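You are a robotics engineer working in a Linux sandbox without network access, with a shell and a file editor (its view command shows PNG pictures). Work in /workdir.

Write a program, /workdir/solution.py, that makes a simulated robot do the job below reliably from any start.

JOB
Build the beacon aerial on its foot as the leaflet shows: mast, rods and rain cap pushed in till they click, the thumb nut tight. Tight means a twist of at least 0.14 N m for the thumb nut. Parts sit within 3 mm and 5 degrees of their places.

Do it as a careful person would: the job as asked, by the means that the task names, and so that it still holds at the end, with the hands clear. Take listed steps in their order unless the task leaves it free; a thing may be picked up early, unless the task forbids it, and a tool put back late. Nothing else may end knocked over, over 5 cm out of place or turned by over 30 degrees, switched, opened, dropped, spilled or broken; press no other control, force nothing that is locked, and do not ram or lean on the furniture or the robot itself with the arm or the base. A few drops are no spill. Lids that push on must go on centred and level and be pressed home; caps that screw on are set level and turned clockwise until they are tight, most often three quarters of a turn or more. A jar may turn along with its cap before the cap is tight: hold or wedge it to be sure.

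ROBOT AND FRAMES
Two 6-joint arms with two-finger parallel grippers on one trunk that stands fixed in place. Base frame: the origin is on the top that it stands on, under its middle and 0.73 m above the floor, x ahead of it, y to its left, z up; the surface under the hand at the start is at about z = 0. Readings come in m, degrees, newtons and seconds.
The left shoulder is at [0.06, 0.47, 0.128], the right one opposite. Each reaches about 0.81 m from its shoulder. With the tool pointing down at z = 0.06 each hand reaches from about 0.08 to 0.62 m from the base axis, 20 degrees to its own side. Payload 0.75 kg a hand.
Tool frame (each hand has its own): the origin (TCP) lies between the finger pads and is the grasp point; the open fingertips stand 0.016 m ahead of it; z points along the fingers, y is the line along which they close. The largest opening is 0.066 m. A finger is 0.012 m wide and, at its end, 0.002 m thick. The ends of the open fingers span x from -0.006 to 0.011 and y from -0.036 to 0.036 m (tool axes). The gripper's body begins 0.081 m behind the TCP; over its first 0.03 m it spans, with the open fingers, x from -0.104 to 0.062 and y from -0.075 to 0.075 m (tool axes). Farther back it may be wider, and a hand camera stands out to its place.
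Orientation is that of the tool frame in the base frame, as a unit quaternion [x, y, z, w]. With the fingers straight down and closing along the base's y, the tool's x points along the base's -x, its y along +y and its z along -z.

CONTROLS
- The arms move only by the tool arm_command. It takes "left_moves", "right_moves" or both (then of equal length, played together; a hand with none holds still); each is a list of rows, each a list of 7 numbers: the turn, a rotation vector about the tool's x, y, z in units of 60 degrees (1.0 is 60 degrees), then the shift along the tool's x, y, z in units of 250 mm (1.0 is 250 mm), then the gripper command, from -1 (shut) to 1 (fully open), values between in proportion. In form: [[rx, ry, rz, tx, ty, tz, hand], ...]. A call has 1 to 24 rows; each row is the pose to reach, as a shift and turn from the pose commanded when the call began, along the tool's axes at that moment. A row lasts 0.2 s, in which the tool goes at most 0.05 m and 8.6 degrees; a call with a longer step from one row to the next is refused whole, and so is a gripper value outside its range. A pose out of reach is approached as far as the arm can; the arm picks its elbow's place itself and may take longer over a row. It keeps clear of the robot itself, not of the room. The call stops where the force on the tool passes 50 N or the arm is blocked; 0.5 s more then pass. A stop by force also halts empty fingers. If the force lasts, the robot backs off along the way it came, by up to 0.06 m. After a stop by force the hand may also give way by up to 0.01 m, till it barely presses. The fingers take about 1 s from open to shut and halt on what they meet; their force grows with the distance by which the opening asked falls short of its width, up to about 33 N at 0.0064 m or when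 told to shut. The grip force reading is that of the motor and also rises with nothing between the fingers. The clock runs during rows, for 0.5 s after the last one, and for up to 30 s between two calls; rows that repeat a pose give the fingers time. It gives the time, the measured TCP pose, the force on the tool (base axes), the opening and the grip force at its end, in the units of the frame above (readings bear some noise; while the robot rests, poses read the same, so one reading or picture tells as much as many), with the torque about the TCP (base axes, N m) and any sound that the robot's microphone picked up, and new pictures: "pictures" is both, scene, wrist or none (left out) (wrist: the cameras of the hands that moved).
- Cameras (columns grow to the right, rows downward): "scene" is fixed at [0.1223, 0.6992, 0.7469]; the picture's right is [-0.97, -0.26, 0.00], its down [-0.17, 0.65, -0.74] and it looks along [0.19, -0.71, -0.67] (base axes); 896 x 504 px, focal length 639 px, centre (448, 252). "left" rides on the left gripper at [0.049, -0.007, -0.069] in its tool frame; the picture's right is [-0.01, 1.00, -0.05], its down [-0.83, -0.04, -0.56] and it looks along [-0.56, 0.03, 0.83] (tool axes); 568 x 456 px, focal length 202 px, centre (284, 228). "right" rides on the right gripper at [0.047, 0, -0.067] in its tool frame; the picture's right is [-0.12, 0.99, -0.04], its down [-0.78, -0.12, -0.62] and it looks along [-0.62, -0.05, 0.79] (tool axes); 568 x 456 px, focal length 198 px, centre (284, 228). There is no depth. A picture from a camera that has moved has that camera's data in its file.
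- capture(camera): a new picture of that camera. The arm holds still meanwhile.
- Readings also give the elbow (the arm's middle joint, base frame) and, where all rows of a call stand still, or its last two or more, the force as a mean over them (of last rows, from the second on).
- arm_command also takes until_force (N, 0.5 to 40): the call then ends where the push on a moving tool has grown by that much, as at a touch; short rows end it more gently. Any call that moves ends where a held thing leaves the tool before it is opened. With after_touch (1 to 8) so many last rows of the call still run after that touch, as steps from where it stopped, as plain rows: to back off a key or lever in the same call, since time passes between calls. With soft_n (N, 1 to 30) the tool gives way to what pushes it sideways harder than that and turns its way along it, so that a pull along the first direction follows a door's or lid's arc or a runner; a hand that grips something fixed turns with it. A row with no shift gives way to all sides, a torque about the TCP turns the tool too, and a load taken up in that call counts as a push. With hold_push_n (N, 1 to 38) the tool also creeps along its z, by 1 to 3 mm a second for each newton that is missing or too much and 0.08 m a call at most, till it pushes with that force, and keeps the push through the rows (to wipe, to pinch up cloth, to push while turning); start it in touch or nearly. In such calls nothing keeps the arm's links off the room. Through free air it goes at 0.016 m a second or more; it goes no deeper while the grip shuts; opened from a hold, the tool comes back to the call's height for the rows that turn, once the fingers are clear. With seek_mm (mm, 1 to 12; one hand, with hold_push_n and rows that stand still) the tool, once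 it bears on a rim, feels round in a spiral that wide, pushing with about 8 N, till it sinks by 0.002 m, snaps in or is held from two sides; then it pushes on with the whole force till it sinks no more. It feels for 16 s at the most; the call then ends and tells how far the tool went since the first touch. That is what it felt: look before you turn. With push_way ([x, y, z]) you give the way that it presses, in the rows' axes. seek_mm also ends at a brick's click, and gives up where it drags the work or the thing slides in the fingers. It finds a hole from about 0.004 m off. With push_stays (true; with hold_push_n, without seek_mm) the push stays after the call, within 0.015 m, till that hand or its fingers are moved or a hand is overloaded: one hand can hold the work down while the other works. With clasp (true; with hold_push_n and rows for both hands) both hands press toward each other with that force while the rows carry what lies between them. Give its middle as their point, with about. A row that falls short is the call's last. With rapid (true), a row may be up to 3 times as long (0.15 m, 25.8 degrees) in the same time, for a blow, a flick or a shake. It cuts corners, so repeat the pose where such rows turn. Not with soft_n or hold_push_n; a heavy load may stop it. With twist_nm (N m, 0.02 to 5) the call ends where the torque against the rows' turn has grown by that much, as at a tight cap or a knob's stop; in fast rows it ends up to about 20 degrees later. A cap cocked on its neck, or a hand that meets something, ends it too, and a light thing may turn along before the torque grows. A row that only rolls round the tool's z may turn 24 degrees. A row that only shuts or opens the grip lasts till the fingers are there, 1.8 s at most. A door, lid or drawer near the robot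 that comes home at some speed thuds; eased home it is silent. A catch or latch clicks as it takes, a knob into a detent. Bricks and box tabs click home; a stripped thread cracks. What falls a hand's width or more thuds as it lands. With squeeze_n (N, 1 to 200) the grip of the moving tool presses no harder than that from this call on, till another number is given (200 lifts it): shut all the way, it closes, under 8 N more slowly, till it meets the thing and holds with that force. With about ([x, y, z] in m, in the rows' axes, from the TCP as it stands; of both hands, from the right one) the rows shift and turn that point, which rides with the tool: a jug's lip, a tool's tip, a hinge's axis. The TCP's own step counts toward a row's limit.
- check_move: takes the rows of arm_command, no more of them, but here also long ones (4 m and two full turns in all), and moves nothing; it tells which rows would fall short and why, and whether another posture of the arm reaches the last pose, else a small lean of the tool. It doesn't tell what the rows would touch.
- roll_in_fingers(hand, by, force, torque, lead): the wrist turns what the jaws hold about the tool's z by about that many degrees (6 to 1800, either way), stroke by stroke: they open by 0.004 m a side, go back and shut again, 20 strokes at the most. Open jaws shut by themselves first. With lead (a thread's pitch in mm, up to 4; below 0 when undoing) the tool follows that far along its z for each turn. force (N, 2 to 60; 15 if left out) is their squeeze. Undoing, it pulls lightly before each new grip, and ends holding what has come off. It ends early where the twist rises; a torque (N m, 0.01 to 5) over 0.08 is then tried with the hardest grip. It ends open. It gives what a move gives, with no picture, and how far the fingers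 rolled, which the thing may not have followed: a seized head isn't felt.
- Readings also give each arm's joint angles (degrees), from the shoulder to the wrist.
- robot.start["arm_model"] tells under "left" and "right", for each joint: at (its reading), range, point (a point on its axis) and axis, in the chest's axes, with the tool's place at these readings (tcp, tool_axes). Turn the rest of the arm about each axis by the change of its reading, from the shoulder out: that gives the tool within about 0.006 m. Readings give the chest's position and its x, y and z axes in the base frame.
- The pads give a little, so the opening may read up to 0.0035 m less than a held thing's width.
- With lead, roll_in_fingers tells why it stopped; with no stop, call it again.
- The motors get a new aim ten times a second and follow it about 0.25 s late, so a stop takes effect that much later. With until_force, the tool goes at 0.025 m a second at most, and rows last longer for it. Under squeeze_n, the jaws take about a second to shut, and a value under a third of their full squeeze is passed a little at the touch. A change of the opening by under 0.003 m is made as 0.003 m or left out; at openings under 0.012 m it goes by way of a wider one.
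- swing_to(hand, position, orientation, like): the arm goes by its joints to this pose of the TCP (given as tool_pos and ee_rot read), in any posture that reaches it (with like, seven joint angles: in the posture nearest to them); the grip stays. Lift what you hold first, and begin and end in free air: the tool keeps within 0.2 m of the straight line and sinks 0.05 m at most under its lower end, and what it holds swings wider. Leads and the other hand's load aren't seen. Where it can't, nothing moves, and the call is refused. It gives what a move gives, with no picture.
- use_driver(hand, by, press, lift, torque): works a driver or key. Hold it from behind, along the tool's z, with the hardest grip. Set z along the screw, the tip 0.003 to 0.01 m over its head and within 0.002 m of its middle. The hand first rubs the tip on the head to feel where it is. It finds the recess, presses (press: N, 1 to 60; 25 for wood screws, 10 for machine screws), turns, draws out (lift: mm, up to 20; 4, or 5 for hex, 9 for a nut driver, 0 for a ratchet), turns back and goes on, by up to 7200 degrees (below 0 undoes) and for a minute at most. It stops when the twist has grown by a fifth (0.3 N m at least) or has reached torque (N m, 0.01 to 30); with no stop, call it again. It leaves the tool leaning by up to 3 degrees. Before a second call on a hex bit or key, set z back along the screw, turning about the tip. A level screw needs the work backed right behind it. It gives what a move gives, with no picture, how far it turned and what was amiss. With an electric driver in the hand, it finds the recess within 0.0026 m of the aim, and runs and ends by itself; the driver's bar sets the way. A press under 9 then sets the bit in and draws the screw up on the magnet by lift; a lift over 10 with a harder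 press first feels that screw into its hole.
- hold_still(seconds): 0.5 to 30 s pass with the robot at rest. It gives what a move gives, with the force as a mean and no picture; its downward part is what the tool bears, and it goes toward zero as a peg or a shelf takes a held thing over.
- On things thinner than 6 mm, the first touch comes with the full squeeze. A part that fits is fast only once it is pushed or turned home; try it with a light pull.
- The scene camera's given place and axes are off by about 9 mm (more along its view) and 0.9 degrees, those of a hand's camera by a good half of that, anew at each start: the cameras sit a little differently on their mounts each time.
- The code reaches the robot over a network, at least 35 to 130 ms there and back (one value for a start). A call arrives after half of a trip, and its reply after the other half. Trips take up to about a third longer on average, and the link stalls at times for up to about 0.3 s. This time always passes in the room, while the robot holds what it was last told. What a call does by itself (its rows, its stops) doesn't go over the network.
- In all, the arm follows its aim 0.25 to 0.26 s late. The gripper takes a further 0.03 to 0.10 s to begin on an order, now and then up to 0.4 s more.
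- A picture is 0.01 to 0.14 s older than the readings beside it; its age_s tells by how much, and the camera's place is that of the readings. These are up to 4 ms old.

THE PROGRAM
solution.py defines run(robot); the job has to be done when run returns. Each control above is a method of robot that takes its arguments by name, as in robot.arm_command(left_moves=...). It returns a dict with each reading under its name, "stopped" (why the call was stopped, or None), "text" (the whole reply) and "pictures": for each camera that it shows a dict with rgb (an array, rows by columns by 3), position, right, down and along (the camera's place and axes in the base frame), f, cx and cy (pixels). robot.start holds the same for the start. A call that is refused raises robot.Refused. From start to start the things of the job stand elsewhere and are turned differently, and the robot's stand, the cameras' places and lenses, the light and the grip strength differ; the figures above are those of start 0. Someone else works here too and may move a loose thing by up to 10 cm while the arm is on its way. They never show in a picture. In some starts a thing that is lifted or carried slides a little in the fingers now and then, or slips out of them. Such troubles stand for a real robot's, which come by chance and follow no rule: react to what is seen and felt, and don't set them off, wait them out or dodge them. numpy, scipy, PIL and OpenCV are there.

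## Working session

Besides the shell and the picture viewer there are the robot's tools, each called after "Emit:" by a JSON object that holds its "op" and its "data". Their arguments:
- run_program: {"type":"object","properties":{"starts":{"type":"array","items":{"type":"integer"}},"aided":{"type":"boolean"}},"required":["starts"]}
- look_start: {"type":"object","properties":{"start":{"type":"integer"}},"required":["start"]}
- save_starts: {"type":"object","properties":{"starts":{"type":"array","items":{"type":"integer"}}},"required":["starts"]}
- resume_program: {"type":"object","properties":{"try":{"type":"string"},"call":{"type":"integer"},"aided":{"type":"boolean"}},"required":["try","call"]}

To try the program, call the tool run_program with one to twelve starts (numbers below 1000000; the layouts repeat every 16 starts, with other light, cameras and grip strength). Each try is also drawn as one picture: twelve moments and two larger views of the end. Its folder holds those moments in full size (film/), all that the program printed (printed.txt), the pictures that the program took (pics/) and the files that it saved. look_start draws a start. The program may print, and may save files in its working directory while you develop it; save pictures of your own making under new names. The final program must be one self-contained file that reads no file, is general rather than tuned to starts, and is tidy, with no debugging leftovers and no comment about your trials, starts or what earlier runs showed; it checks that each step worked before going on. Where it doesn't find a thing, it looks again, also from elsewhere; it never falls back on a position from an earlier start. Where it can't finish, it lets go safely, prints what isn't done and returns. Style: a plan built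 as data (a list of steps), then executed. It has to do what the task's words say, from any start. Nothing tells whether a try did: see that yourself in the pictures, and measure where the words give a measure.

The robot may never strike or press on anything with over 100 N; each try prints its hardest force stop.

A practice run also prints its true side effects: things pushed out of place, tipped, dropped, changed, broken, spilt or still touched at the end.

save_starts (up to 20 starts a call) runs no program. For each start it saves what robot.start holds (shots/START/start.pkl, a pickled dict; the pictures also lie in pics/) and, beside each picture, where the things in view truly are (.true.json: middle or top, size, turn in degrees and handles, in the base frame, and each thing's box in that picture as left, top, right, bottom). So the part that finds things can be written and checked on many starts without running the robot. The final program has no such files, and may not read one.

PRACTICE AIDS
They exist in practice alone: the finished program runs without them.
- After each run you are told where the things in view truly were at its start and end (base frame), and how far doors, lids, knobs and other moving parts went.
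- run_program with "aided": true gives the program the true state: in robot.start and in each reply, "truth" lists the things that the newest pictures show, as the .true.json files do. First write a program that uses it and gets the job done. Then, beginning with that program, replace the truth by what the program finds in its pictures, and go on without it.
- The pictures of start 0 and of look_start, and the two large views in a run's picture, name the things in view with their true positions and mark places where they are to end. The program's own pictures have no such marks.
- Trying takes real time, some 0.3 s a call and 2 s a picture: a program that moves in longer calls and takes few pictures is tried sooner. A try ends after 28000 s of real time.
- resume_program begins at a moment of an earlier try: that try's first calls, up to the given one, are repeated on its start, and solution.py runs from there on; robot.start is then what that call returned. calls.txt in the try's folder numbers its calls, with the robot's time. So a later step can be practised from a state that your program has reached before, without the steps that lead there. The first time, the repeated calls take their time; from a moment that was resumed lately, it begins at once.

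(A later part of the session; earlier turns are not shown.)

```bash
cd /workdir && sed -n 420,900p solution.py
```

```text
def is_rod(name):
    return kind_of(name).endswith("rod")


def is_round(name):
    return SOLIDS[kind_of(name)][0][0] == "round"


def tilts(name):
    """The tilts at which a thing can rest, beginning with that in which it is laid out."""
    return (90.5,) if is_rod(name) else (0, *FALLEN_TILTS.get(name, ()))


def tilt_of(name, place):
    return min(tilts(name), key=lambda tilt: abs(rad(tilt) - np.arctan2(norm(place[:2, 2]), place[2, 2])))


def headings(name, tilt, step):
    """The turns on the table, in degrees, at which a thing at that tilt looks different."""
    return range(0, 360 if tilt % 180 else 1 if is_round(name) else 90, step)


def has_fallen(name, place):
    return tilt_of(name, place) != tilts(name)[0]


def patches(kind, place):
    """For each colour of a thing, the spots on it (mm) that show that colour from above."""
    if not has_fallen(kind, place):
        return PATCHES[kind]
    form, half, low, high = max(SOLIDS[kind], key=lambda solid: solid[1])
    flank = product([-half * (form == "square")], (-0.6 * half, 0, 0.6 * half), np.linspace(low, high, 5)[1::2])
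    return dict.fromkeys(PATCHES[kind], (half - 2) * RING + low * Z if place[2, 2] < -0.7 else np.array(list(flank)))


def spun(angle):
    return pose(axes=turn(Z * angle))


def nearest_spin(name, frame, other):
    """The turn about the thing's own axis that leaves it looking the same and brings frame nearest to other."""
    between = frame[:3, :3].T @ other[:3, :3]
    angle = np.arctan2(between[1, 0] - between[0, 1], between[0, 0] + between[1, 1])
    return spun(angle if is_round(name) else np.round(angle / rad(90)) * rad(90))


def box_points(low, high, gap):
    counts = np.ceil((np.subtract(high, low)) / gap).astype(int) + 1
    grid = np.stack(np.meshgrid(*map(np.linspace, low, high, counts)), -1).reshape(-1, 3)
    return grid[((grid == low) | (grid == high)).any(1)] / 1000


HAND_BOXES = (((-46, -75, -100), (22, 75, -78)), ((-32, -38, -160), (32, 38, -100)), ((-25, -32, -225), (25, 32, -160)),
              ((-120, -28, -145), (-40, 28, -92)))
HAND_POINTS = np.vstack([box_points(low, high, 19) for low, high in HAND_BOXES])
CAMERA_POINTS = box_points((-11, -11, -22), (11, 11, 0), 11)
FINGER_SECTIONS = ((16, -0.6, 9.2, 0, 1.6), (8, -3.5, 10.8, 0.8, 5), (0, -6.5, 12.4, 1.6, 9), (-14, -12, 15, 3, 15),
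                   (-30, -18, 18, 5, 28), (-46, -24, 20, 6, 32), (-64, -30, 20, 8, 32))
FINGER_POINTS = [(x, out, z) for z, back, front, inner, outer in FINGER_SECTIONS
                 for x in (back, (back + front) / 2, front) for out in (inner, outer)]
OPEN = 0.066
STALL_LAG = 0.05


class Arm:
    """Kinematics of one arm, and what was last read from it and asked of it."""

    ELBOW_BEND = np.arctan(0.2)
    SAG = rad([0, 0.8, 0.2, 0, 0, 0])
    STIFFNESS = np.array([55, 265, 230, 70, 130, 50])
    EASY = rad([[-140, -80, 28, -100, 15, -168], [140, 66, 170, 100, 121, 168]])

    def __init__(self, side, start):
        model = start["arm_model"][side]
        chain = np.vstack([np.array(model["point"])[[1, 3, 5]], model["tcp"]])
        self.side, self.sign = side, 1 if side == "left" else -1
        self.shoulder = chain[0] + start["chest position"]
        self.lengths, self.ends = norm(np.diff(chain, axis=0)), rad(np.delete(model["range"], 2, 0) + [1, -1]).T
        self.take(start)
        self.commanded, self.opening, self.holds, self.balks = self.read, OPEN, None, []
        self.friction, self.wound = rad([0.15, 0.55, 0.25, 0.15, 0.15, 0.15]), np.zeros(6)
        self.mount = inverse(self.read) @ Picture(start["pictures"][side]).stated

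    def take(self, reply):
        side, mirror = self.side, -self.sign
        self.read = pose(reply[f"{side}_tool_pos"], Rotation.from_quat(reply[f"{side}_ee_rot"]).as_matrix())
        self.angles = rad(np.delete(reply[f"{side}_joint angles"], 2)) * [mirror, 1, 1, mirror, 1, mirror]
        self.width = reply[f"{side}_width"]
        self.force, self.torque = np.array(reply[f"{side}_wrist_force"]), np.array(reply[f"{side}_torque"])

    def order(self, tool):
        """Notes a command, and how far it winds each joint up against its friction."""
        self.wound = np.clip(self.wound + self.solve(tool) - self.solve(self.commanded), -self.friction, self.friction)
        self.commanded = pose(tool[:3, 3], turn(turn_vector(tool)))

    @property
    def lead(self):
        """How far each joint's command is ahead of its reading."""
        return wrap(self.solve(self.commanded) - self.solve(self.read))

    def balks_near(self, tools):
        """How often the arm has been stopped near any of the poses."""
        return sum(any(norm((tool - balk)[:3, 3]) < 0.04 and np.trace(tool[:3, :3].T @ balk[:3, :3]) > 2.7 for tool in tools)
                   for balk in self.balks)

    def chain(self, angles):
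        """The tool's pose, and a point and the axis of each joint."""
        upper, fore, hand = self.lengths
        waist = turn(Z * angles[0])
        elbow = self.shoulder + waist @ turn(Y * (angles[1] + self.ELBOW_BEND))[:, 2] * upper
        forearm = waist @ turn(Y * (angles[1] + angles[2])) @ turn(Z * angles[3])
        wrist = elbow + forearm[:, 2] * fore
        tool = forearm @ turn(Y * angles[4]) @ turn(Z * angles[5])
        points = np.array([self.shoulder, self.shoulder, elbow, wrist, wrist, wrist])
        axes = np.array([Z, waist[:, 1], waist[:, 1], forearm[:, 2], forearm[:, 1], tool[:, 2]])
        return pose(wrist + tool[:, 2] * hand, tool), points, axes

    def forward(self, angles):
        return self.chain(angles)[0]

    def rates(self, angles):
        """Shift and turn of the tool, in its own axes, for each joint."""
        tool, points, axes = self.chain(angles)
        return np.hstack([np.cross(axes, tool[:3, 3] - points) @ tool[:3, :3], axes @ tool[:3, :3]]).T

    def give(self, tool, way):
        """How far the tool gives way for each newton with which it pushes that way."""
        levers = self.rates(self.solve(tool))[:3].T @ (way @ tool[:3, :3])
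        return levers ** 2 @ (1 / self.STIFFNESS)

    def solve(self, tool):
        """Joint angles for a pose; a pose out of reach gives the stretched arm."""
        upper, fore, hand = self.lengths
        wrist = tool[:3, 3] - tool[:3, 2] * hand - self.shoulder
        reach = np.clip(norm(wrist), 0.05, upper + fore - 1e-6)
        waist = np.arctan2(wrist[1], wrist[0])
        lift = np.arctan2(norm(wrist[:2]), wrist[2]) - np.arccos((upper ** 2 + reach ** 2 - fore ** 2) / (2 * upper * reach))
        bend = np.arccos((reach ** 2 - upper ** 2 - fore ** 2) / (2 * upper * fore))
        rest = (turn(Z * waist) @ turn(Y * (lift + bend))).T @ tool[:3, :3]
        return np.array([waist, lift - self.ELBOW_BEND, bend + self.ELBOW_BEND, np.arctan2(rest[1, 2], rest[0, 2]),
                         np.arccos(np.clip(rest[2, 2], -1, 1)), np.arctan2(rest[2, 1], -rest[2, 0])])

    def ease(self, angles):
        """Degrees left to the nearest joint limit, or till the hand's bracket meets the forearm."""
        bracket = max(rad(140) - abs(angles[5]), rad(98) - angles[4])
        return np.degrees(min((angles - self.EASY[0]).min(), (self.EASY[1] - angles).min(), bracket))

    def raised(self, tool, height):
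        """The pose lifted to that height, and drawn toward the shoulder if the arm would have to stretch."""
        tool = pose(Z * max(height - tool[2, 3], 0)) @ tool
        wrist = tool[:3, 3] - tool[:3, 2] * self.lengths[2] - self.shoulder
        excess = norm(wrist[:2]) - np.sqrt(max((0.99 * self.lengths[:2].sum()) ** 2 - wrist[2] ** 2, 0.01))
        return pose(-max(excess, 0) * unit(wrist * [1, 1, 0])) @ tool

    def body(self, tool, opening):
        """Points on the hand and forearm, each with the room it needs around it."""
        _, joints, _ = self.chain(self.solve(tool))
        fingers = [Fingers(opening).corners(FINGER_POINTS, side) for side in (1, -1)]
        groups = [(apply(tool, np.vstack(fingers)), 0.0), (apply(tool, HAND_POINTS), 0.009),
                  (apply(tool @ self.mount, CAMERA_POINTS), 0.005), (np.linspace(joints[2], joints[3], 12), 0.04)]
        return np.vstack([points for points, _ in groups]), np.concatenate([np.full(len(p), r) for p, r in groups])


class Belief:
    """A Kalman filter over the arms' errors, the size of the kit and the poses of the things.

    Poses are in the base frame with z counted from the table; that of a held thing is in its tool's frame.
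    """

    ARM_ERRORS = np.r_[rad([1.2, 0.8, 1.0, 2.5, 2.5, 2.5]), 0.002, 0.002, 0.006, rad([0.35] * 3)]
    DRIFT = spread(0.7, 0.2)

    def __init__(self, arms):
        self.values, self.slots, self.covariance, self.seen_from = {}, {}, np.zeros((0, 0)), {}
        self.put("size", np.array([0.97]), np.array([[0.025 ** 2]]))
        for arm in arms:
            self.put(arm.side, np.zeros(12), np.diag(self.ARM_ERRORS ** 2))
            self.put(f"{arm.side} drift", np.zeros(6), self.DRIFT)
            self.seen_from[arm.side] = arm.read

    def __getitem__(self, name):
        return self.values[name]

    @property
    def things(self):
        return [name for name, value in self.values.items() if value.ndim == 2]

    @property
    def mm(self):
        """A millimetre of the drawing, in metres."""
        return self["size"][0] / 1000

    def shape(self, name):
        kind = kind_of(name)
        return Shape(SOLIDS[kind], MARKS.get(kind, ()), self["size"][0])

    def resting(self, name, tilt, laid_out=False):
        """The pose of a thing at that tilt on the table, or on its holder, with the point to grip over the origin."""
        kind = kind_of(name)
        tilted = pose(axes=turn(Y * rad(tilt))) @ pose(-GRIP_HEIGHTS[kind] * self.mm * Z)
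        lowest = apply(tilted, self.shape(name).edges(X, 0.002)[0])[:, 2].min()
        return pose((laid_out * HOLDER_HEIGHTS.get(kind, 0) * self.mm - lowest) * Z) @ tilted

    def from_foot(self, name):
        return norm((self[name] - self["foot"])[:3, 3])

    def swap(self, name, other):
        for table in (self.values, self.slots):
            table[name], table[other] = table[other], table[name]

    def put(self, name, value, covariance):
        if name not in self.slots:
            self.slots[name] = slice(len(self.covariance), len(self.covariance) + len(covariance))
            self.covariance = np.pad(self.covariance, (0, len(covariance)))
        self.values[name] = value
        self.loosen(name, covariance, keep=0)

    def rest(self, name, place, slack):
        """Takes a thing to rest on something level, within about slack (mm) of a place."""
        level = spread([slack, slack, 0.2], [0.1, 0.1, min(2 * slack, 10)])
        self.put(name, place, carried(level, pose(axes=place[:3, :3].T)))

    def adopt(self, name, sightings):
        """Starts afresh on a loose thing from its sightings, the best of them first."""
        place = sightings[0].place
        if is_rod(name):
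            self.put(name, place, spread(10, 6))
        else:
            rest = self.resting(name, tilt_of(name, place), not has_fallen(name, place))
            (x, y), grip = place[:2, 0 if abs(rest[2, 2]) > 0.9 else 2], apply(place, GRIP_HEIGHTS[name] * self.mm * Z)
            self.rest(name, pose(grip * [1, 1, 0]) @ spun(np.arctan2(y, x)) @ rest, 30)
            self.loosen(name, spread([0, 0, 4], [1.5, 1.5, 0]) * (name == "mast"))
        for sighting in sightings:
            if sighting.support > 0:
                self.moved(sighting.view.arm)
                self.learn(sighting.view.arm, name, sighting.fit, 30)
        if is_rod(name):
            self.ground(name)

    def ground(self, name):
        """Takes a rod whose sleeve seems all but on the table to lie on it."""
        (_, radius, *ends), (*up, height) = ROD[-1], self[name][2]
        point = min((end * self.mm * Z for end in ends), key=lambda point: point @ up)
        gap, rates = height + point @ up - radius * self.mm, np.zeros((1, len(self.covariance)))
        rates[0, self.slots[name]] = np.r_[up, np.cross(point, up)]
        if gap < 0.004:
            self.correct(rates, [-gap], 1 / (rates @ self.covariance @ rates.T + 0.0002 ** 2))

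    def loosen(self, name, covariance, keep=1.0):
        slot = self.slots[name]
        self.covariance[slot] *= keep
        self.covariance[:, slot] *= keep
        self.covariance[slot, slot] += covariance

    def tool(self, arm):
        """Where the tool truly is."""
        errors = self[arm.side]
        bent = arm.read @ inverse(arm.forward(arm.angles)) @ arm.forward(arm.angles + errors[:6])
        return pose(errors[6:9]) @ bent @ pose(axes=turn(errors[9:])) @ nudge(self[f"{arm.side} drift"])

    def angles(self, arm, tool):
        """The joint readings at which the tool truly has that pose."""
        errors = self[arm.side]
        hand = pose(axes=turn(errors[9:])) @ nudge(self[f"{arm.side} drift"])
        return arm.solve(pose(-errors[6:9]) @ tool @ inverse(hand)) - errors[:6]

    def camera(self, arm):
        return self.tool(arm) @ arm.mount

    def moved(self, arm):
        """Forgets the local part of the arm's error by as much as it has moved since its last picture."""
        gone, name = twist(inverse(self.seen_from[arm.side]) @ arm.read), f"{arm.side} drift"
        keep = 0.97 * np.exp(-norm(gone[:3]) / 0.25 - norm(gone[3:]) / 1.2)
        self.values[name] = keep * self[name]
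        self.loosen(name, (1 - keep ** 2) * self.DRIFT, keep)
        self.seen_from[arm.side] = arm.read

    def error_rates(self, arm, place):
        """How the pose in the arm's camera of what rests at a place changes with each estimate of the arm's errors."""
        rates, carry = np.zeros((6, len(self.covariance))), -adjoint(inverse(place) @ self.tool(arm))
        rates[:, self.slots[arm.side]] = np.c_[carry @ arm.rates(arm.angles), carry[:, :3] @ arm.read[:3, :3].T, carry[:, 3:]]
        rates[:, self.slots[f"{arm.side} drift"]] = carry
        return rates

    def in_view(self, arm, name):
        """The thing's pose in the arm's camera, and how that changes with each estimate."""
        held = arm.holds == name
        seen = inverse(arm.mount if held else self.camera(arm)) @ self[name]
        rates = self.error_rates(arm, self[name]) * (not held)
        rates[:, self.slots[name]] = np.eye(6)
        rates[:3, self.slots["size"]] = inverse(seen)[:3, 3:] / self["size"]
        return seen, rates

    def doubt(self, arm, name):
        """Covariance of the thing's pose in the arm's camera."""
        rates = self.in_view(arm, name)[1]
        return rates @ self.covariance @ rates.T

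    def learn(self, arm, name, found, limit=np.inf):
        """Takes in a fit, unless it is too far from what was expected."""
        guess, rates = self.in_view(arm, name)
        spin = nearest_spin(name, found.frame, guess)
        information = adjoint(spin).T @ found.information @ adjoint(spin) * 30 / (30 + found.count)
        seen = pose(found.frame[:3, 3] * self["size"] / found.size, found.frame[:3, :3]) @ spin
        surprise = -twist(inverse(seen) @ guess)
        weight = information @ np.linalg.inv(np.eye(6) + (self.doubt(arm, name) + spread(0.08, 0.08)) @ information)
        if surprise @ weight @ surprise > limit:
            return False
        self.correct(rates, surprise, weight)
        return True

    def correct(self, rates, surprise, weight):
        gain = self.covariance @ rates.T @ weight
        self.covariance -= gain @ rates @ self.covariance
        self.covariance = (self.covariance + self.covariance.T) / 2
        for key in self.values:
            step = gain[self.slots[key]] @ surprise
            self.values[key] = self[key] @ nudge(step) if self[key].ndim == 2 else self[key] + step


CELL = 0.0015
TABLE = np.stack(np.meshgrid(np.arange(-0.08, 0.72, CELL), np.arange(-0.64, 0.6, CELL), [0], indexing="ij"), -1)[:, :, 0]
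LEAFLET = np.array([(0, -0.21, 0), (0, 0.21, 0), (0.107, 0.21, 0.265), (0.107, -0.21, 0.265)])


class View:
    """A picture from a hand's camera, with the arm as it stood."""

    def __init__(self, belief, arm, data):
        self.belief, self.arm, self.picture, self.seen = belief, copy(arm), Picture(data), {}
        Fingers(arm.width).cover(self.picture, inverse(arm.mount))
        pixels = self.pixels(TABLE[60:400:6, 160:700:6]).reshape(-1, 2)
        shown = pixels[self.picture.shows(pixels)]
        self.wood = np.median(self.picture.colours(shown) if len(shown) else self.picture.rgb[0], 0)

    @property
    def camera(self):
        return self.belief.camera(self.arm)

    def pixels(self, points):
        return self.picture.pixels(apply(inverse(self.camera), points))

    def tinted(self, colour, pixels):
        red, green, blue = np.moveaxis(np.log((self.picture.colours(pixels) + 4) / (self.wood + 4)), -1, 0)
        tints = np.stack([np.maximum(red, blue), red - blue, red + blue - 2 * green], -1)
        ranges = [TINTS[each] for each in colour.split(" or ")]
        return np.any([((least < tints) & (tints < most)).all(-1) for least, most in ranges], 0)

    def match(self, points, directions, colours, turns):
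        """How well (%) a level outline and its colour patches fit, for each heading and every second cell of the table."""
        pixels = self.pixels(TABLE + Z * np.median(points[:, 2]))
        shown = self.picture.shows(pixels)
        fields = {colour: cv2.dilate(np.uint8(self.tinted(colour, pixels) & shown), None) for colour in colours}
        fields.update(enumerate(nearness(edge_gaps(self.picture.colours(pixels), shown), 1.5)))
        margin, (rows, columns) = int(norm(points[:, :2]).max() / CELL) + 2, shown.shape
        fields = {key: np.pad((250 * field).astype(np.uint16), margin) for key, field in fields.items()}

        def mean_under(spots, heading, keys):
            cells = np.rint(apply(spun(heading), spots)[:, :2] / CELL).astype(int) + margin
            return sum(fields[key][row:row + rows:2, column:column + columns:2]
                       for (row, column), key in zip(cells, keys)) / np.float32(250 * len(cells))

        def scores(heading):
            fits = [mean_under(spots, heading, [colour] * len(spots)) for colour, spots in colours.items()]
            return mean_under(points, heading, slant_of(apply(spun(heading), directions) * [1, -1, 0])) * np.prod(fits, 0)

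        return np.array([np.uint8(100 * scores(heading)) for heading in turns])

    def likely_places(self, kind, tilt):
        """The poses on the table at which such a thing fits best at that tilt."""
        shape, rest = self.belief.shape(kind), self.belief.resting(kind, tilt, tilt == tilts(kind)[0])
        colours = {colour: apply(rest, spots * self.belief.mm) for colour, spots in patches(kind, rest).items()}
        eye, height = apply(inverse(rest), 20 * Z), np.vstack(list(colours.values()))[0, 2]
        points, directions = shape.edges(eye, 0.012 if kind == "foot" else 0.0035)
        keep = ~shape.hides(eye, points)
        points, directions = apply(rest, points), directions @ rest[:3, :3].T
        keep &= (np.abs(points[:, 2] - height) < 0.0065) & (np.abs(directions[:, 2]) < 0.8) & (points[:, 0] < 0.06)
        turns = rad(headings(kind, tilt, 5))
        scores = self.match(points[keep], directions[keep], colours, turns)
        best, places = scores.max(0), []
        while best.max() > 25 and len(places) < 60:
            row, column = np.unravel_index(best.argmax(), best.shape)
            places.append(pose(TABLE[2 * row, 2 * column]) @ spun(turns[scores[:, row, column].argmax()]) @ rest)
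            cv2.circle(best, (int(column), int(row)), 3, 0, -1)
        return sorted(places, key=lambda place: -self.likeness(kind, inverse(self.camera) @ place))

    def colouring(self, kind, frame):
        """The share of a thing's patches that show their colour. The mast hides half of its own."""
        shares = [self.tinted(colour, self.picture.pixels(apply(frame, spots * self.belief.mm))).mean()
                  for colour, spots in patches(kind, self.camera @ frame).items()]
        return min(np.mean(shares) * (2 if kind == "mast" else 1), 1)

    def likeness(self, kind, frame):
        points, normals = outline(self.picture, self.belief.shape(kind), frame)
        nearness = self.picture.nearness(self.picture.pixels(points), slant_of(normals), 2.5)
        return nearness.sum() / (len(points) + 5) + 0.35 * self.colouring(kind, frame)

    def doubt(self, place, other):
        """Covariance, for another view, of a pose that has been seen from here alone."""
        ray = np.r_[apply(inverse(place), self.camera[:3, 3]), 0, 0, 0]
        rates = self.belief.error_rates(self.arm, place) - self.belief.error_rates(other.arm, place)
        return spread(2, 3) + np.outer(ray, ray) * 0.025 ** 2 + rates @ self.belief.covariance @ rates.T

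    def is_clear(self, kind, place, bodies):
        """Whether such a thing would be in plain view at a place: neither behind nor right before any of the bodies."""
        back = inverse(self.camera)
        points = 1.1 * apply(back @ place, self.belief.shape(kind).edges(X, 0.005)[0] * [0.4, 0.4, 1])
        blockers = [(shape, back @ frame) for shape, frame in bodies]
        enough = 0.4 if has_fallen(kind, place) else 0.7
        return norm(points).min() < 0.55 and visible(self.picture, points, blockers).mean() > enough

    def sight(self, kind, place, source):
        """Fits such a thing near a place that the source view suggests.

        An upturned nut has all the edges of an upright one and as many again, so its fit counts double.
        """
        found = fit(self.picture, self.belief.shape(kind), inverse(self.camera) @ place, source.doubt(place, self))
        clutter = CLUTTER_SHARES.get(kind, 0.58 if has_fallen(kind, place) else 0.55)
        support = found.share - 0.6 * (1 - self.colouring(kind, found.frame)) - clutter
        weight = 2 if (kind, tilt_of(kind, place)) == ("thumb nut", 180) else 1
        return Sighting(self, found, max(weight * support, -0.1))

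    def sightings(self, kind, tilt):
        """Everything in the picture that has the edges and the colour of such a thing at that tilt."""
        if (kind, tilt) not in self.seen:
            places = self.likely_places(kind, tilt)[:10 if is_rod(kind) else 3]
            self.seen[kind, tilt] = [self.sight(kind, place, self) for place in places]
        return [sighting for sighting in self.seen[kind, tilt] if sighting.support > 0]


@dataclass
class Sighting:
    """A fit in a view, and by how much it is better than one that clutter gives."""

    view: View
    fit: Fit
    support: float

    @property
    def place(self):
        return self.view.camera @ self.fit.frame


def support(sightings):
    return sum(sighting.support for sighting in sightings)


def find(kind, tilt, views, bodies):
    """Groups of sightings, one for each such thing that the views may show beside the known bodies."""
    def clear(sightings):
        return sorted((each for each in sightings if each.view.is_clear(kind, each.place, bodies)),
                      key=lambda each: -each.support)

    leads = []
    for lead in clear(sighting for view in views for sighting in view.sightings(kind, tilt)):
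        if all(norm((lead.place - other.place)[:3, 3]) > 0.012 for other in leads):
            leads.append(lead)
    groups = [clear(view.sight(kind, lead.place, lead.view) for view in views if view.is_clear(kind, lead.place, bodies))
              for lead in leads[:5]]
    return [group for group in groups if group]


def find_leaflet(views):
    """The middle of the leaflet's lower edge, with x pointing behind it."""
    points, directions = map(np.vstack, zip(*(line(LEAFLET[side - 1], LEAFLET[side], 0.025) for side in range(4))))
    shifts = np.array(list(product(np.arange(0.42, 0.75, 0.012), np.arange(-0.3, 0.3, 0.015), [0])))
    turns = rad(np.arange(-30, 31, 3))

    def score(view, heading):
        pixels, onward = (view.pixels(apply(spun(heading), points + step * directions) + shifts[:, None]) for step in (0, 0.01))
        fits = view.picture.nearness(pixels, slant_of((onward - pixels)[..., ::-1] * [1, -1]), 3)
        return np.where(view.picture.shows(pixels), fits, 0.25).sum(1)

    scores = np.array([sum(score(view, heading) for view in views) for heading in turns])
    turned, shifted = np.unravel_index(scores.argmax(), scores.shape)
    return pose(shifts[shifted]) @ spun(turns[turned])


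ARM_BASE = Shape([("square", 102, 0, 10), ("round", 110, 0, 88), ("round", 60, 0, 165)])
POLE_BASE = Shape([("round", 56, 0, 65)])
```

```bash
cd /workdir && sed -n 900,1420p solution.py
```

```text
POLE_BASE = Shape([("round", 56, 0, 65)])
POLE = Shape([("round", 30, 0, 600)])
PARKED_HAND = Shape([("square", 85, 215, 500)])
BOARD = Shape([("square", 225, 0, 150)])
RACK_PIECE = Shape([("square", 45, 0, 20)])


def parking(arm):
    return pose((0.27, 0.52 * arm.sign, 0.25), DOWN)


class Room:
    """What the hands have to keep clear of."""

    def __init__(self, belief, arms):
        self.belief, self.arms, self.racks, self.leaflet = belief, arms, [], []
        self.fixtures = [(POLE_BASE, np.eye(4)), (POLE, pose(0.06 * Z, turn(-Y * rad(10))))]
        self.fixtures += [(ARM_BASE, pose(arm.shoulder * [1, 1, 0])) for arm in arms]

    def place_leaflet(self, edge):
        self.leaflet = [(BOARD, edge @ pose(axes=turn(Y * rad(112))) @ pose(-0.08 * X - 0.008 * Z))]

    def add_holder(self, name):
        """Notes the block or the stretch of rack under a thing."""
        place = self.belief[name]
        if name == "mast":
            self.fixtures.append((self.belief.shape("block"), pose(-Z * place[2, 3]) @ place))
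        elif is_rod(name):
            heading = spun(np.arctan2(place[1, 2], place[0, 2]))
            self.racks += [(RACK_PIECE, pose(apply(place, along * Z) * [1, 1, 0]) @ heading) for along in (0.1, 0.19)]

    def things(self, but=()):
        held = [arm.holds for arm in self.arms]
        return [(self.belief.shape(name), self.belief[name]) for name in self.belief.things if name not in (*held, *but)]

    def bodies(self, but=()):
        return self.fixtures + self.leaflet + self.things(but)

    def clearance(self, arm, tools, opening, carrying=False, but=()):
        """The least distance from the hand, or what it carries, to anything but the table, for each pose."""
        clouds = [arm.body(tool, opening) for tool in tools]
        points, room = np.array([cloud for cloud, _ in clouds]), clouds[0][1]
        if carrying and arm.holds:
            load = apply(self.belief[arm.holds], self.belief.shape(arm.holds).edges(X, 0.006)[0])
            points, room = np.hstack([points, [apply(tool, load) for tool in tools]]), np.pad(room, (0, len(load)))
        other = next(parking(each)[:3, 3] * [1, 1, 0] for each in self.arms if each is not arm)
        bodies = self.bodies(but) + [(PARKED_HAND, pose(other + ahead * X)) for ahead in (-0.1, 0.05)]
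        gaps = distances(bodies, points.reshape(-1, 3)).reshape(len(tools), -1)
        return (gaps - room).min(1), (points[..., 2] - room).min(1)


def lift_path(shape, place, height=0.09, step=0.008):
    """Points that a thing passes as it is lifted from a place."""
    points = apply(place, shape.edges(X, step)[0])
    return np.vstack([points + rise * Z for rise in np.linspace(0, height, 7)])


def distances(bodies, points, enough=0.1):
    gaps = np.full(len(points), enough)
    for shape, frame in bodies:
        extent = max(np.hypot(1.42 * half, high) for _, half, _, high in shape.solids)
        near = norm(points - frame[:3, 3]) < extent + enough
        if near.any():
            gaps[near] = np.minimum(gaps[near], shape.distance(apply(inverse(frame), points[near])))
    return gaps


ROW_SHIFT, ROW_TURN = 0.045, rad(8.3)


def rows_needed(poses):
    steps = np.array([twist(inverse(a) @ b) for a, b in zip(poses, poses[1:])])
    return np.maximum(norm(steps[:, :3]) / ROW_SHIFT, norm(steps[:, 3:]) / ROW_TURN)


def straight(start, end, pace=1.0):
    """Poses one row apart from start, which is left out, to end."""
    count, whole = int(rows_needed([start, end])[0] / pace) + 1, twist(inverse(start) @ end)
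    return [start @ nudge(whole * (row + 1) / count) for row in range(count)]


def sweep(arm, start, end, height, roll_at):
    """Poses from start to end by the joints, no lower than height. The wrist rolls at that share of the way, if given."""
    stops = first, last = arm.solve(start), arm.solve(end)
    if roll_at is not None:
        halt = (first + roll_at * (last - first))[:5]
        stops = first, np.r_[halt, first[5]], np.r_[halt, last[5]], last
    poses = [start]
    for a, b in zip(stops, stops[1:]):
        count = int(8.4 * rows_needed([arm.forward(angles) for angles in np.linspace(a, b, 9)]).max()) + 2
        for angles in np.linspace(a, b, count)[1:]:
            poses += straight(poses[-1], arm.raised(arm.forward(angles), height))
    return poses[1:]


def route(room, arm, start, end):
    """The lowest way up, across and down from start to end that keeps clear of everything."""
    best, most = None, -np.inf
    for height, roll_at in product((0.1, 0.14, 0.18, 0.22, 0.26, 0.3, 0.34), (None, 0.5, 0, 1)):
        over_start, over_end = arm.raised(start, height), arm.raised(end, height)
        up, down = straight(start, over_start, 0.8), straight(over_end, end, 0.6)
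        across = sweep(arm, over_start, over_end, height, roll_at)
        gaps = np.minimum(*room.clearance(arm, [start, *up, *across, *down], arm.width, carrying=True))
        places = np.array([start, *up, *across, *down])[:, :2, 3]
        needed = np.minimum(*(gaps[end] - 0.004 + 0.6 * norm(places - places[end]) for end in (0, -1)))
        spare = min((gaps - np.minimum(needed, 0.028)).min(), min(arm.ease(arm.solve(each)) + 3 for each in across) / 1000)
        if spare > most:
            best, most = up + across + down, spare
        if spare >= 0:
            break
    return best, most


@dataclass(eq=False)
class Grasp:
    """The tool's pose in a thing's frame, the thing's width there, how well that suits the work, and the fingers' play."""

    tool: np.ndarray
    width: float
    merit: float
    play: float = 0.019

    @property
    def opening(self):
        return min(self.width + self.play, OPEN)

    def fits(self, width):
        return -0.005 < width - self.width < 0.003

    def is_kept_by(self, frame):
        """Whether a thing with that pose in the tool's frame still points about as it was gripped."""
        return frame[:3, 2] @ self.tool[2, :3] > np.cos(rad(16))


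MIDDLE = np.array([0.3, 0, 0])
AERIAL_ROOM = 0.26


def grasps_across(along, width):
    """Grasps of a lying rod from above."""
    return [Grasp(pose(along * Z, turn(Y * rad(90 + lean))) @ spun(rad(flip)) @ pose((-0.003, 0, -depth / 1000)),
                  width, -abs(lean - 15) / 40 - flip / 300 - (depth - 8) / 25)
            for flip, lean, depth in product((0, 180), (-10, 2, 15, 28), (8, 12.5))]


def grasps_on_end(height, width, merits):
    """Grasps of a standing thing, leaning so that the camera is low and sees under it."""
    return [Grasp(pose(height * Z, DOWN @ turn(-Y * rad(lean))) @ pose((-0.0035, 0, -0.015)), width, merit)
            for lean, merit in merits.items()]


def waist(name, mm):
    """How far along its axis a thing is gripped, and how wide it is there."""
    kind = kind_of(name)
    return GRIP_HEIGHTS[kind] * mm, 2 * max(half for _, half, _, _ in SOLIDS[kind]) * mm


def grasps_between(name, mm, low, high):
    """Grasps that keep the hand off the table with the thing at either tilt. The camera's side can lean farther."""
    height, width = waist(name, mm)
    leans = [(0, 0.6), (0, 0.55), (180, 0.4), (180, 0.45)]
    return [Grasp(pose(height * Z, turn(-Y * rad(low + share * (high - low))) @ DOWN) @ spun(rad(flip))
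                  @ pose((-0.0035, 0, -depth / 1000)), width, (11 - depth) / 10)
            for (flip, share), depth in product(leans, (15, 11))]


def grasps(name, mm):
    """The grasps by which a thing is carried."""
    if is_rod(name):
        return grasps_across(*waist(name, mm))
    merits = {0: 0, 5: -0.3, 10: -0.7, 15: -1.2} if name == "thumb nut" else {0: -0.9, 15: -0.4, 30: 0, 42: -0.1}
    return grasps_on_end(*waist(name, mm), merits)


def bearings(name, mm):
    """The grasps in which the fingers bear on a shoulder of the thing, so that they cannot slide."""
    if is_rod(name):
        return grasps_across(47 * mm, 8 * mm)
    height, width = {"mast": (101, 14), "rain cap": (32, 0)}.get(name, (13, 50))
    return grasps_on_end(height * mm, width * mm, {0: 0, 8: -0.2, 16: -0.6, 28: -1.2})


@dataclass
class Berth:
    """A pose of a thing, and the shifts from it by which the hand comes and goes."""

    place: np.ndarray
    shifts: list


@dataclass
class Hold:
    """How an arm holds a thing at a berth."""

    arm: Arm
    grasp: Grasp
    spin: np.ndarray
    roll: float
    merit: float

    def merit_with(self, other):
        return self.merit + other.merit - 0.06 * abs(self.roll - other.roll)


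def lying_berth(name, place):
    rise = 0.1 if name == "mast" else 0.055
    return Berth(place, [0.008 * Z, rise / 2 * Z, rise * Z])


def best_hold(room, arm, name, grasp, berth):
    """The best turn of the hand about the thing's axis; nothing if none will do."""
    options = []
    for angle in np.arange(0, 360, 7.5 if is_rod(name) else 15 if is_round(name) else 90):
        tool = berth.place @ spun(rad(angle)) @ grasp.tool
        if tool[2, 2] < -0.55:
            tools = [tool] + [pose(shift) @ tool for shift in berth.shifts]
            postures = [arm.solve(each) for each in tools]
            ease = min(map(arm.ease, postures))
            merit = grasp.merit - 1.2 * np.exp(-ease / 8) - 2 * tool[2, 1] ** 2 - 0.1 * abs(postures[0][3])
            if ease > 0:
                options.append((merit, angle, postures[0][5], tools))
    best = None
    for merit, angle, roll, tools in sorted(options, key=lambda option: -option[0]):
        if best and merit < best.merit:
            break
        overhead = [arm.raised(tools[-1], height) for height in np.arange(tools[-1][2, 3] + 0.03, 0.2, 0.03)]
        gaps, heights = room.clearance(arm, tools + overhead, grasp.opening, but=[name])
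        merit -= 2 * np.exp(-gaps.min() / 0.004) + 2 * arm.balks_near(tools + overhead)
        if gaps.min() > 0.002 and heights.min() > 0.001 and not (best and merit < best.merit):
            best = Hold(arm, grasp, spun(rad(angle)), roll, merit)
    return best


def holds(room, name, berth, choices=None):
    """The holds that will do at a berth, best first, by the grasps for carrying unless others are given."""
    choices = product(room.arms, choices or grasps(name, room.belief.mm))
    found = (best_hold(room, arm, name, grasp, berth) for arm, grasp in choices)
    return sorted(filter(None, found), key=lambda hold: -hold.merit)


def way_out(room, name, place):
    """The level shift after which a thing can be lifted past its neighbours. A rod can only slide along its slot."""
    shape = room.belief.shape(name)
    shifts = [length * way for way in ([place[:3, 2] * [1, 1, 0]] if is_rod(name) else [X, Y]) for length in (0, 0.02, -0.02)]
    gaps = [distances(room.bodies([name]), lift_path(shape, pose(shift) @ place), 0.006).min() for shift in shifts]
    return shifts[0 if name == "mast" else np.argmax(gaps)]


def lifts(room, name, place, choices):
    """The holds by which a thing can be lifted from a place; none if it would catch on the aerial's rods."""
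    belief = room.belief
    rods = [(belief.shape(other), belief[other]) for other in belief.things
            if is_rod(other) and other != name and norm((belief[other] - belief["foot"])[:2, 3]) < 0.02]
    path = lift_path(belief.shape(name), pose(way_out(room, name, place)) @ place, 0.06, 0.002)
    return holds(room, name, lying_berth(name, place), choices) if distances(rods, path).min() > 0.003 else []


def free_spots(room, name, tilt, near, apart):
    """Poses at that tilt on the bare table, nearest to a point first, no nearer to the foot than apart."""
    shape, rest, foot = room.belief.shape(name), room.belief.resting(name, tilt), room.belief["foot"][:3, 3]
    bodies = room.bodies([name]) + room.racks
    centres = np.array(list(product(np.arange(0.075, 0.5, 0.025), np.arange(-0.45, 0.46, 0.025), [0])))
    centres = centres[(distances(bodies, centres) > (0.095 if name == "mast" else 0.045)) & (norm(centres - foot) > apart)]
    for centre in centres[np.argsort(norm(centres - near))]:
        for heading in headings(name, tilt, 30):
            place = pose(centre) @ spun(rad(heading)) @ rest
            points = lift_path(shape, place)
            if points[:, 0].min() > 0.02 and distances(bodies, points, 0.03).min() > 0.022:
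                yield place


@dataclass
class Carry:
    """The holds with which a thing is taken and given, and the spot on the table where it is left, if any."""

    merit: float
    take: Hold
    give: Hold
    spot: np.ndarray = None


def relays(room, name, takes, gives, spots):
    """Ways to put a thing on one of the spots, so that it can be taken from there with the grasp of one of gives."""
    def leg(ends, spot):
        pairs = ((end, best_hold(room, end.arm, name, end.grasp, lying_berth(name, spot))) for end in ends[:3])
        return next((Carry(end.merit_with(here), end, here) for end, here in pairs if here), None)

    for spot in spots:
        if all(any(norm((spot[:3, 3] - end.arm.shoulder)[:2]) < 0.7 for end in ends[:3]) for ends in (takes, gives)):
            first = leg(takes, spot)
            second = first and leg(gives, spot)
            if second:
                yield Carry(0.5 * first.merit + second.merit - 0.5, first.take, first.give, spot)


def plan_tip(room, name, apart):
    """The best way to tip a fallen thing up by a right angle at the most, or else to move it to where that can be done."""
    place, mm = room.belief[name], room.belief.mm
    tilt = tilt_of(name, place)
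    less = max(tilt - 90, 0)
    tipping = grasps_between(name, mm, less, tilt)
    takes = gives = lifts(room, name, place, tipping)
    if not takes:
        takes, less = lifts(room, name, place, grasps_between(name, mm, tilt - 150, tilt + 150)), tilt
        gives = [Hold(arm, tipping[0], np.eye(4), 0, 0) for arm in room.arms]
    spots = free_spots(room, name, less, place[:3, 3], apart) if takes else ()
    return max(islice(relays(room, name, takes, gives, spots), 20), key=lambda option: option.merit, default=None)


def both_ends(room, name, berth):
    choices = grasps(name, room.belief.mm)
    return lifts(room, name, room.belief[name], choices), holds(room, name, berth, choices)


def plan_carry(room, name, berth, choosy):
    """The best way to take a thing to a berth, or to a spot on the table where it changes hands."""
    if has_fallen(name, room.belief[name]):
        return plan_tip(room, name, 0)
    takes, gives = both_ends(room, name, berth)
    options = [Carry(take.merit_with(give), take, give) for take, give in product(takes, gives)
               if take.arm is give.arm and take.grasp is give.grasp]
    if takes and gives and not any(option.merit > 2 * gives[0].merit - 0.8 or not choosy for option in options):
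        options += islice(relays(room, name, takes, gives, free_spots(room, name, tilts(name)[0], (0.2, 0, 0), 0)), 20)
    return max(options, key=lambda option: option.merit, default=None)


def plan_aside(room, name, berth):
    """The best way to put a thing clear of the aerial, if possible where it can go straight to its berth later."""
    if has_fallen(name, room.belief[name]):
        return plan_tip(room, name, AERIAL_ROOM)
    takes, gives = both_ends(room, name, berth)
    for ends in (gives, takes):
        spots = free_spots(room, name, tilts(name)[0], room.belief[name][:3, 3], AERIAL_ROOM)
        options = list(islice(relays(room, name, takes, ends, spots), 12))
        if options:
            return max(options, key=lambda option: option.merit)
    return None


def pinches(name, mm):
    """Grasps of a thing's bulkiest solid, anywhere along it and at any lean."""
    _, half, low, high = max(SOLIDS[kind_of(name)], key=lambda solid: solid[1] ** 2 * (solid[3] - solid[2]))
    heights = np.linspace(low, high, 2 * min(int((high - low) / 8), 5) + 1)[1::2]
    tips = pose((-0.004, 0, -0.0155 if half < 20 else -0.014))
    return [Grasp(pose(height * mm * Z, turn(Y * rad(lean))) @ spun(rad(flip)) @ tips, 2 * half * mm, 0, 0.013)
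            for height, lean, flip in product(heights - 1, range(0, 360, 15), (0, 180))]


def way_down(arm, tool):
    """Poses through which a hand comes down to a pose, the last stretch along its fingers."""
    tools = [tool @ pose(-back * Z) for back in np.linspace(0, 0.055, 6)]
    return tools + [arm.raised(tools[-1], height) for height in np.arange(tools[-1][2, 3] + 0.02, 0.22, 0.025)]


def leeway(room, name, hold, tools):
    """The least distance of the hand from other things at these poses; nothing if the arm cannot take them."""
    if min(hold.arm.ease(hold.arm.solve(tool)) for tool in tools) < 0:
        return 0
    gaps, heights = room.clearance(hold.arm, tools, hold.grasp.opening, but=[name])
    return min(gaps.min(), 0.012) * (heights.min() > 0.001)


def level_shifts(room, name):
    """The shifts along the table that a thing has room for, first those that leave it most in the open."""
    shape, place, bodies = room.belief.shape(name), room.belief[name], room.bodies([name])
    points, column = lift_path(shape, place, 0.003), lift_path(shape, place)

    def gaps(shift):
        moved = points + shift
        return np.array([distances(bodies, moved, 0.004).min(), distances(room.racks, moved, -0.003).min(),
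                         min(moved[:, 0].min(), 0.02)])

    ways, least = [turn(Z * heading)[0] for heading in rad(range(0, 360, 20))], gaps(0) - 0.001
    if is_rod(name) or name == "mast":
        on_holder = points[:, 2].max() > 0.02 and not has_fallen(name, place)
        ways = [turn(Z * heading) @ place[:3, 2] * [1, 1, 0] for heading in rad(range(0, 360, 180 if on_holder else 20))]
    shifts = [shift for way in ways
              for shift in takewhile(lambda shift: (gaps(shift) > least).all(), np.outer(np.arange(0, 0.13, 0.015), way))]
    return sorted((shift for shift in shifts if norm(shift) > 0.02),
                  key=lambda shift: 0.03 * norm(shift) - distances(bodies, column + shift, 0.07).mean())


def drags(room, name):
    """Holds on a thing as it lies, each with a shift by which it can be dragged."""
    spins = [spun(rad(angle)) for angle in range(0, 180, 15 if is_round(name) else 90)]

    def tool(hold, shift=0 * Z):
        return pose(shift) @ room.belief[name] @ hold.spin @ hold.grasp.tool

    def gets_through(hold, shift):
        along = [tool(hold, part) for part in np.linspace(0, shift, 10)]
        return all(leeway(room, name, hold, tools) > 0.002 for tools in (along[-1:], along, way_down(hold.arm, along[-1])))

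    options = [Hold(*each, 0, 0) for each in product(room.arms, pinches(name, room.belief.mm), spins)]
    for hold in options:
        _, roll, dip, _ = tool(hold)[2]
        if dip < -0.55 and abs(roll) < 0.6 and leeway(room, name, hold, [tool(hold)]) > 0.002:
            hold.merit = leeway(room, name, hold, way_down(hold.arm, tool(hold))) * (1 - dip) / 2
    options = sorted((hold for hold in options if hold.merit > 0.002), key=lambda hold: -hold.merit)[:20]
    for shift in level_shifts(room, name):
        yield from islice(((hold, shift) for hold in options if gets_through(hold, shift)), 1)


def plan_drag(room, name):
    """The hold and the shift with which to drag a thing that is hemmed in, if possible to where it can be taken up."""
    place, mm = room.belief[name], room.belief.mm
    tilt, options = tilt_of(name, place), list(islice(drags(room, name), 30))
    choices = grasps_between(name, mm, max(tilt - 90, 0), tilt) if has_fallen(name, place) else grasps(name, mm)
    freeing = (option for option in options if lifts(room, name, pose(option[1]) @ place, choices))
    return next(freeing, options[0]) if options else (None, None)


def sweep_angles(start, end):
    return np.linspace(start, end, int(abs(end - start) / 8) + 2)[1:]


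def plan_stroke(room, name, berth):
    """The hold that turns a nut farthest, and the clockwise degrees from it at which a stroke begins and ends."""
    def end(hold, sign):
        angle, before = 0, hold.roll
        while True:
            tool = berth.place @ hold.spin @ spun(-rad(angle + 8 * sign)) @ hold.grasp.tool
            angles = hold.arm.solve(tool)
            if hold.arm.ease(angles) < 0 or abs(angles[5]) > rad(148) or abs(angles[5] - before) > 1:
                return angle
            if room.clearance(hold.arm, [tool], hold.grasp.opening, but=[name])[0] < 0.001:
                return angle
            angle, before = angle + 8 * sign, angles[5]

    strokes = [(hold, end(hold, -1), end(hold, 1)) for hold in holds(room, name, berth)]
    if not strokes:
        raise Trouble(f"no hand gets at the {name}")
    return max(strokes, key=lambda stroke: stroke[2] - stroke[1] + 60 * stroke[0].merit)


class Rig:
    """Moves the hands to true poses and looks through their cameras."""

    def __init__(self, robot):
        self.robot, self.clicked, self.popped = robot, False, False
        self.arms = [Arm(side, robot.start) for side in ("left", "right")]
        self.belief = Belief(self.arms)
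        self.room = Room(self.belief, self.arms)
        for arm in self.arms:
            arm.mount = true_mount(Picture(robot.start["pictures"][arm.side]), Fingers(arm.width), arm.mount)

    def take(self, reply):
        for arm in self.arms:
            arm.take(reply)
        self.clicked |= bool(re.search("heard:.*(snap|click)", reply["text"]))
        self.popped |= bool(re.search("heard:.*pop", reply["text"]))
        return reply

    def play(self, arm, poses, may_stop=(), **options):
        """Commands the poses, one to a row. A stop is trouble unless one of the words in may_stop tells of it."""
        for first in range(0, len(poses), 20):
            batch = poses[first:first + 20]
            steps = [twist(inverse(arm.commanded) @ each) for each in batch]
            rows = [np.r_[step[3:] / rad(60), step[:3] / 0.25, 2 * arm.opening / OPEN - 1].tolist() for step in steps]
            try:
                reply = self.take(self.robot.arm_command(**{f"{arm.side}_moves": rows}, **options))
            except self.robot.Refused as refusal:
                raise Trouble(f"a move of the {arm.side} arm was refused: {refusal}") from refusal
            reason = reply["stopped"] or "out of reach" in reply["text"] and "it could not reach"
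            if reason:
                arm.order(arm.read if reply["stopped"] else arm.forward(arm.solve(arm.read) - arm.SAG))
                if any(word in reason for word in may_stop):
                    break
                arm.balks.append(arm.read)
                raise Trouble(f"the {arm.side} arm stopped: {reason}")
            for each in batch:
                arm.order(each)
        return reply

    def look(self, arm):
        reply = self.play(arm, [arm.commanded], pictures="wrist")
        self.belief.moved(arm)
        return View(self.belief, arm, reply["pictures"][arm.side])

    def set_fingers(self, arm, opening):
        rows = 2 + int(abs(arm.width - opening) / 0.012)
        arm.opening = opening
        self.play(arm, [arm.commanded] * rows)

    def follow(self, arm, poses, lead, **options):
        """Takes the tool through true poses, with the joints' commands that far ahead of their readings."""
        commands = [arm.commanded]
        for each in poses:
            angles = np.clip(self.belief.angles(arm, each) + lead, *arm.ends)
            commands += straight(commands[-1], arm.forward(angles), 1.03)
        return self.play(arm, commands[1:] + commands[-1:], **options)

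    def cross(self, arm, goal):
        """Takes the hand through free air to about that pose."""
        poses, spare = route(self.room, arm, self.belief.tool(arm), goal)
        if spare < -0.02:
            raise Trouble(f"the {arm.side} hand has no clear way")
        arm.commanded = arm.forward(arm.solve(arm.read) + 0.7 * np.clip(arm.lead, -0.04, 0.04) + 0.3 * (arm.wound - arm.SAG))
        self.follow(arm, poses, -arm.SAG)

    def park(self, arm):
        if norm((arm.read - parking(arm))[:3, 3]) > 0.05:
            self.cross(arm, parking(arm))

    def travel(self, arm, goal):
        """Crosses over with the other hand out of the way."""
        self.park(next(other for other in self.arms if other is not arm))
        self.cross(arm, goal)

    def miss(self, arm, goal):
        """Shift and turn, in the base's axes, that the readings still have to make."""
        wanted = arm.forward(self.belief.angles(arm, goal))
        return np.r_[(wanted - arm.read)[:3, 3], turn_vector(wanted @ inverse(arm.read))]

    def steer(self, arm, goal):
        """One straight move to a pose near by, which first winds up each joint against its friction."""
        before = arm.solve(arm.read)
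        wanted = self.belief.angles(arm, goal) - before
        wanted *= np.abs(wanted) > rad(0.05)
        winding = (np.sign(wanted) * arm.friction - arm.wound) * (wanted != 0) * 0.85
        start = arm.solve(arm.commanded) + winding
```

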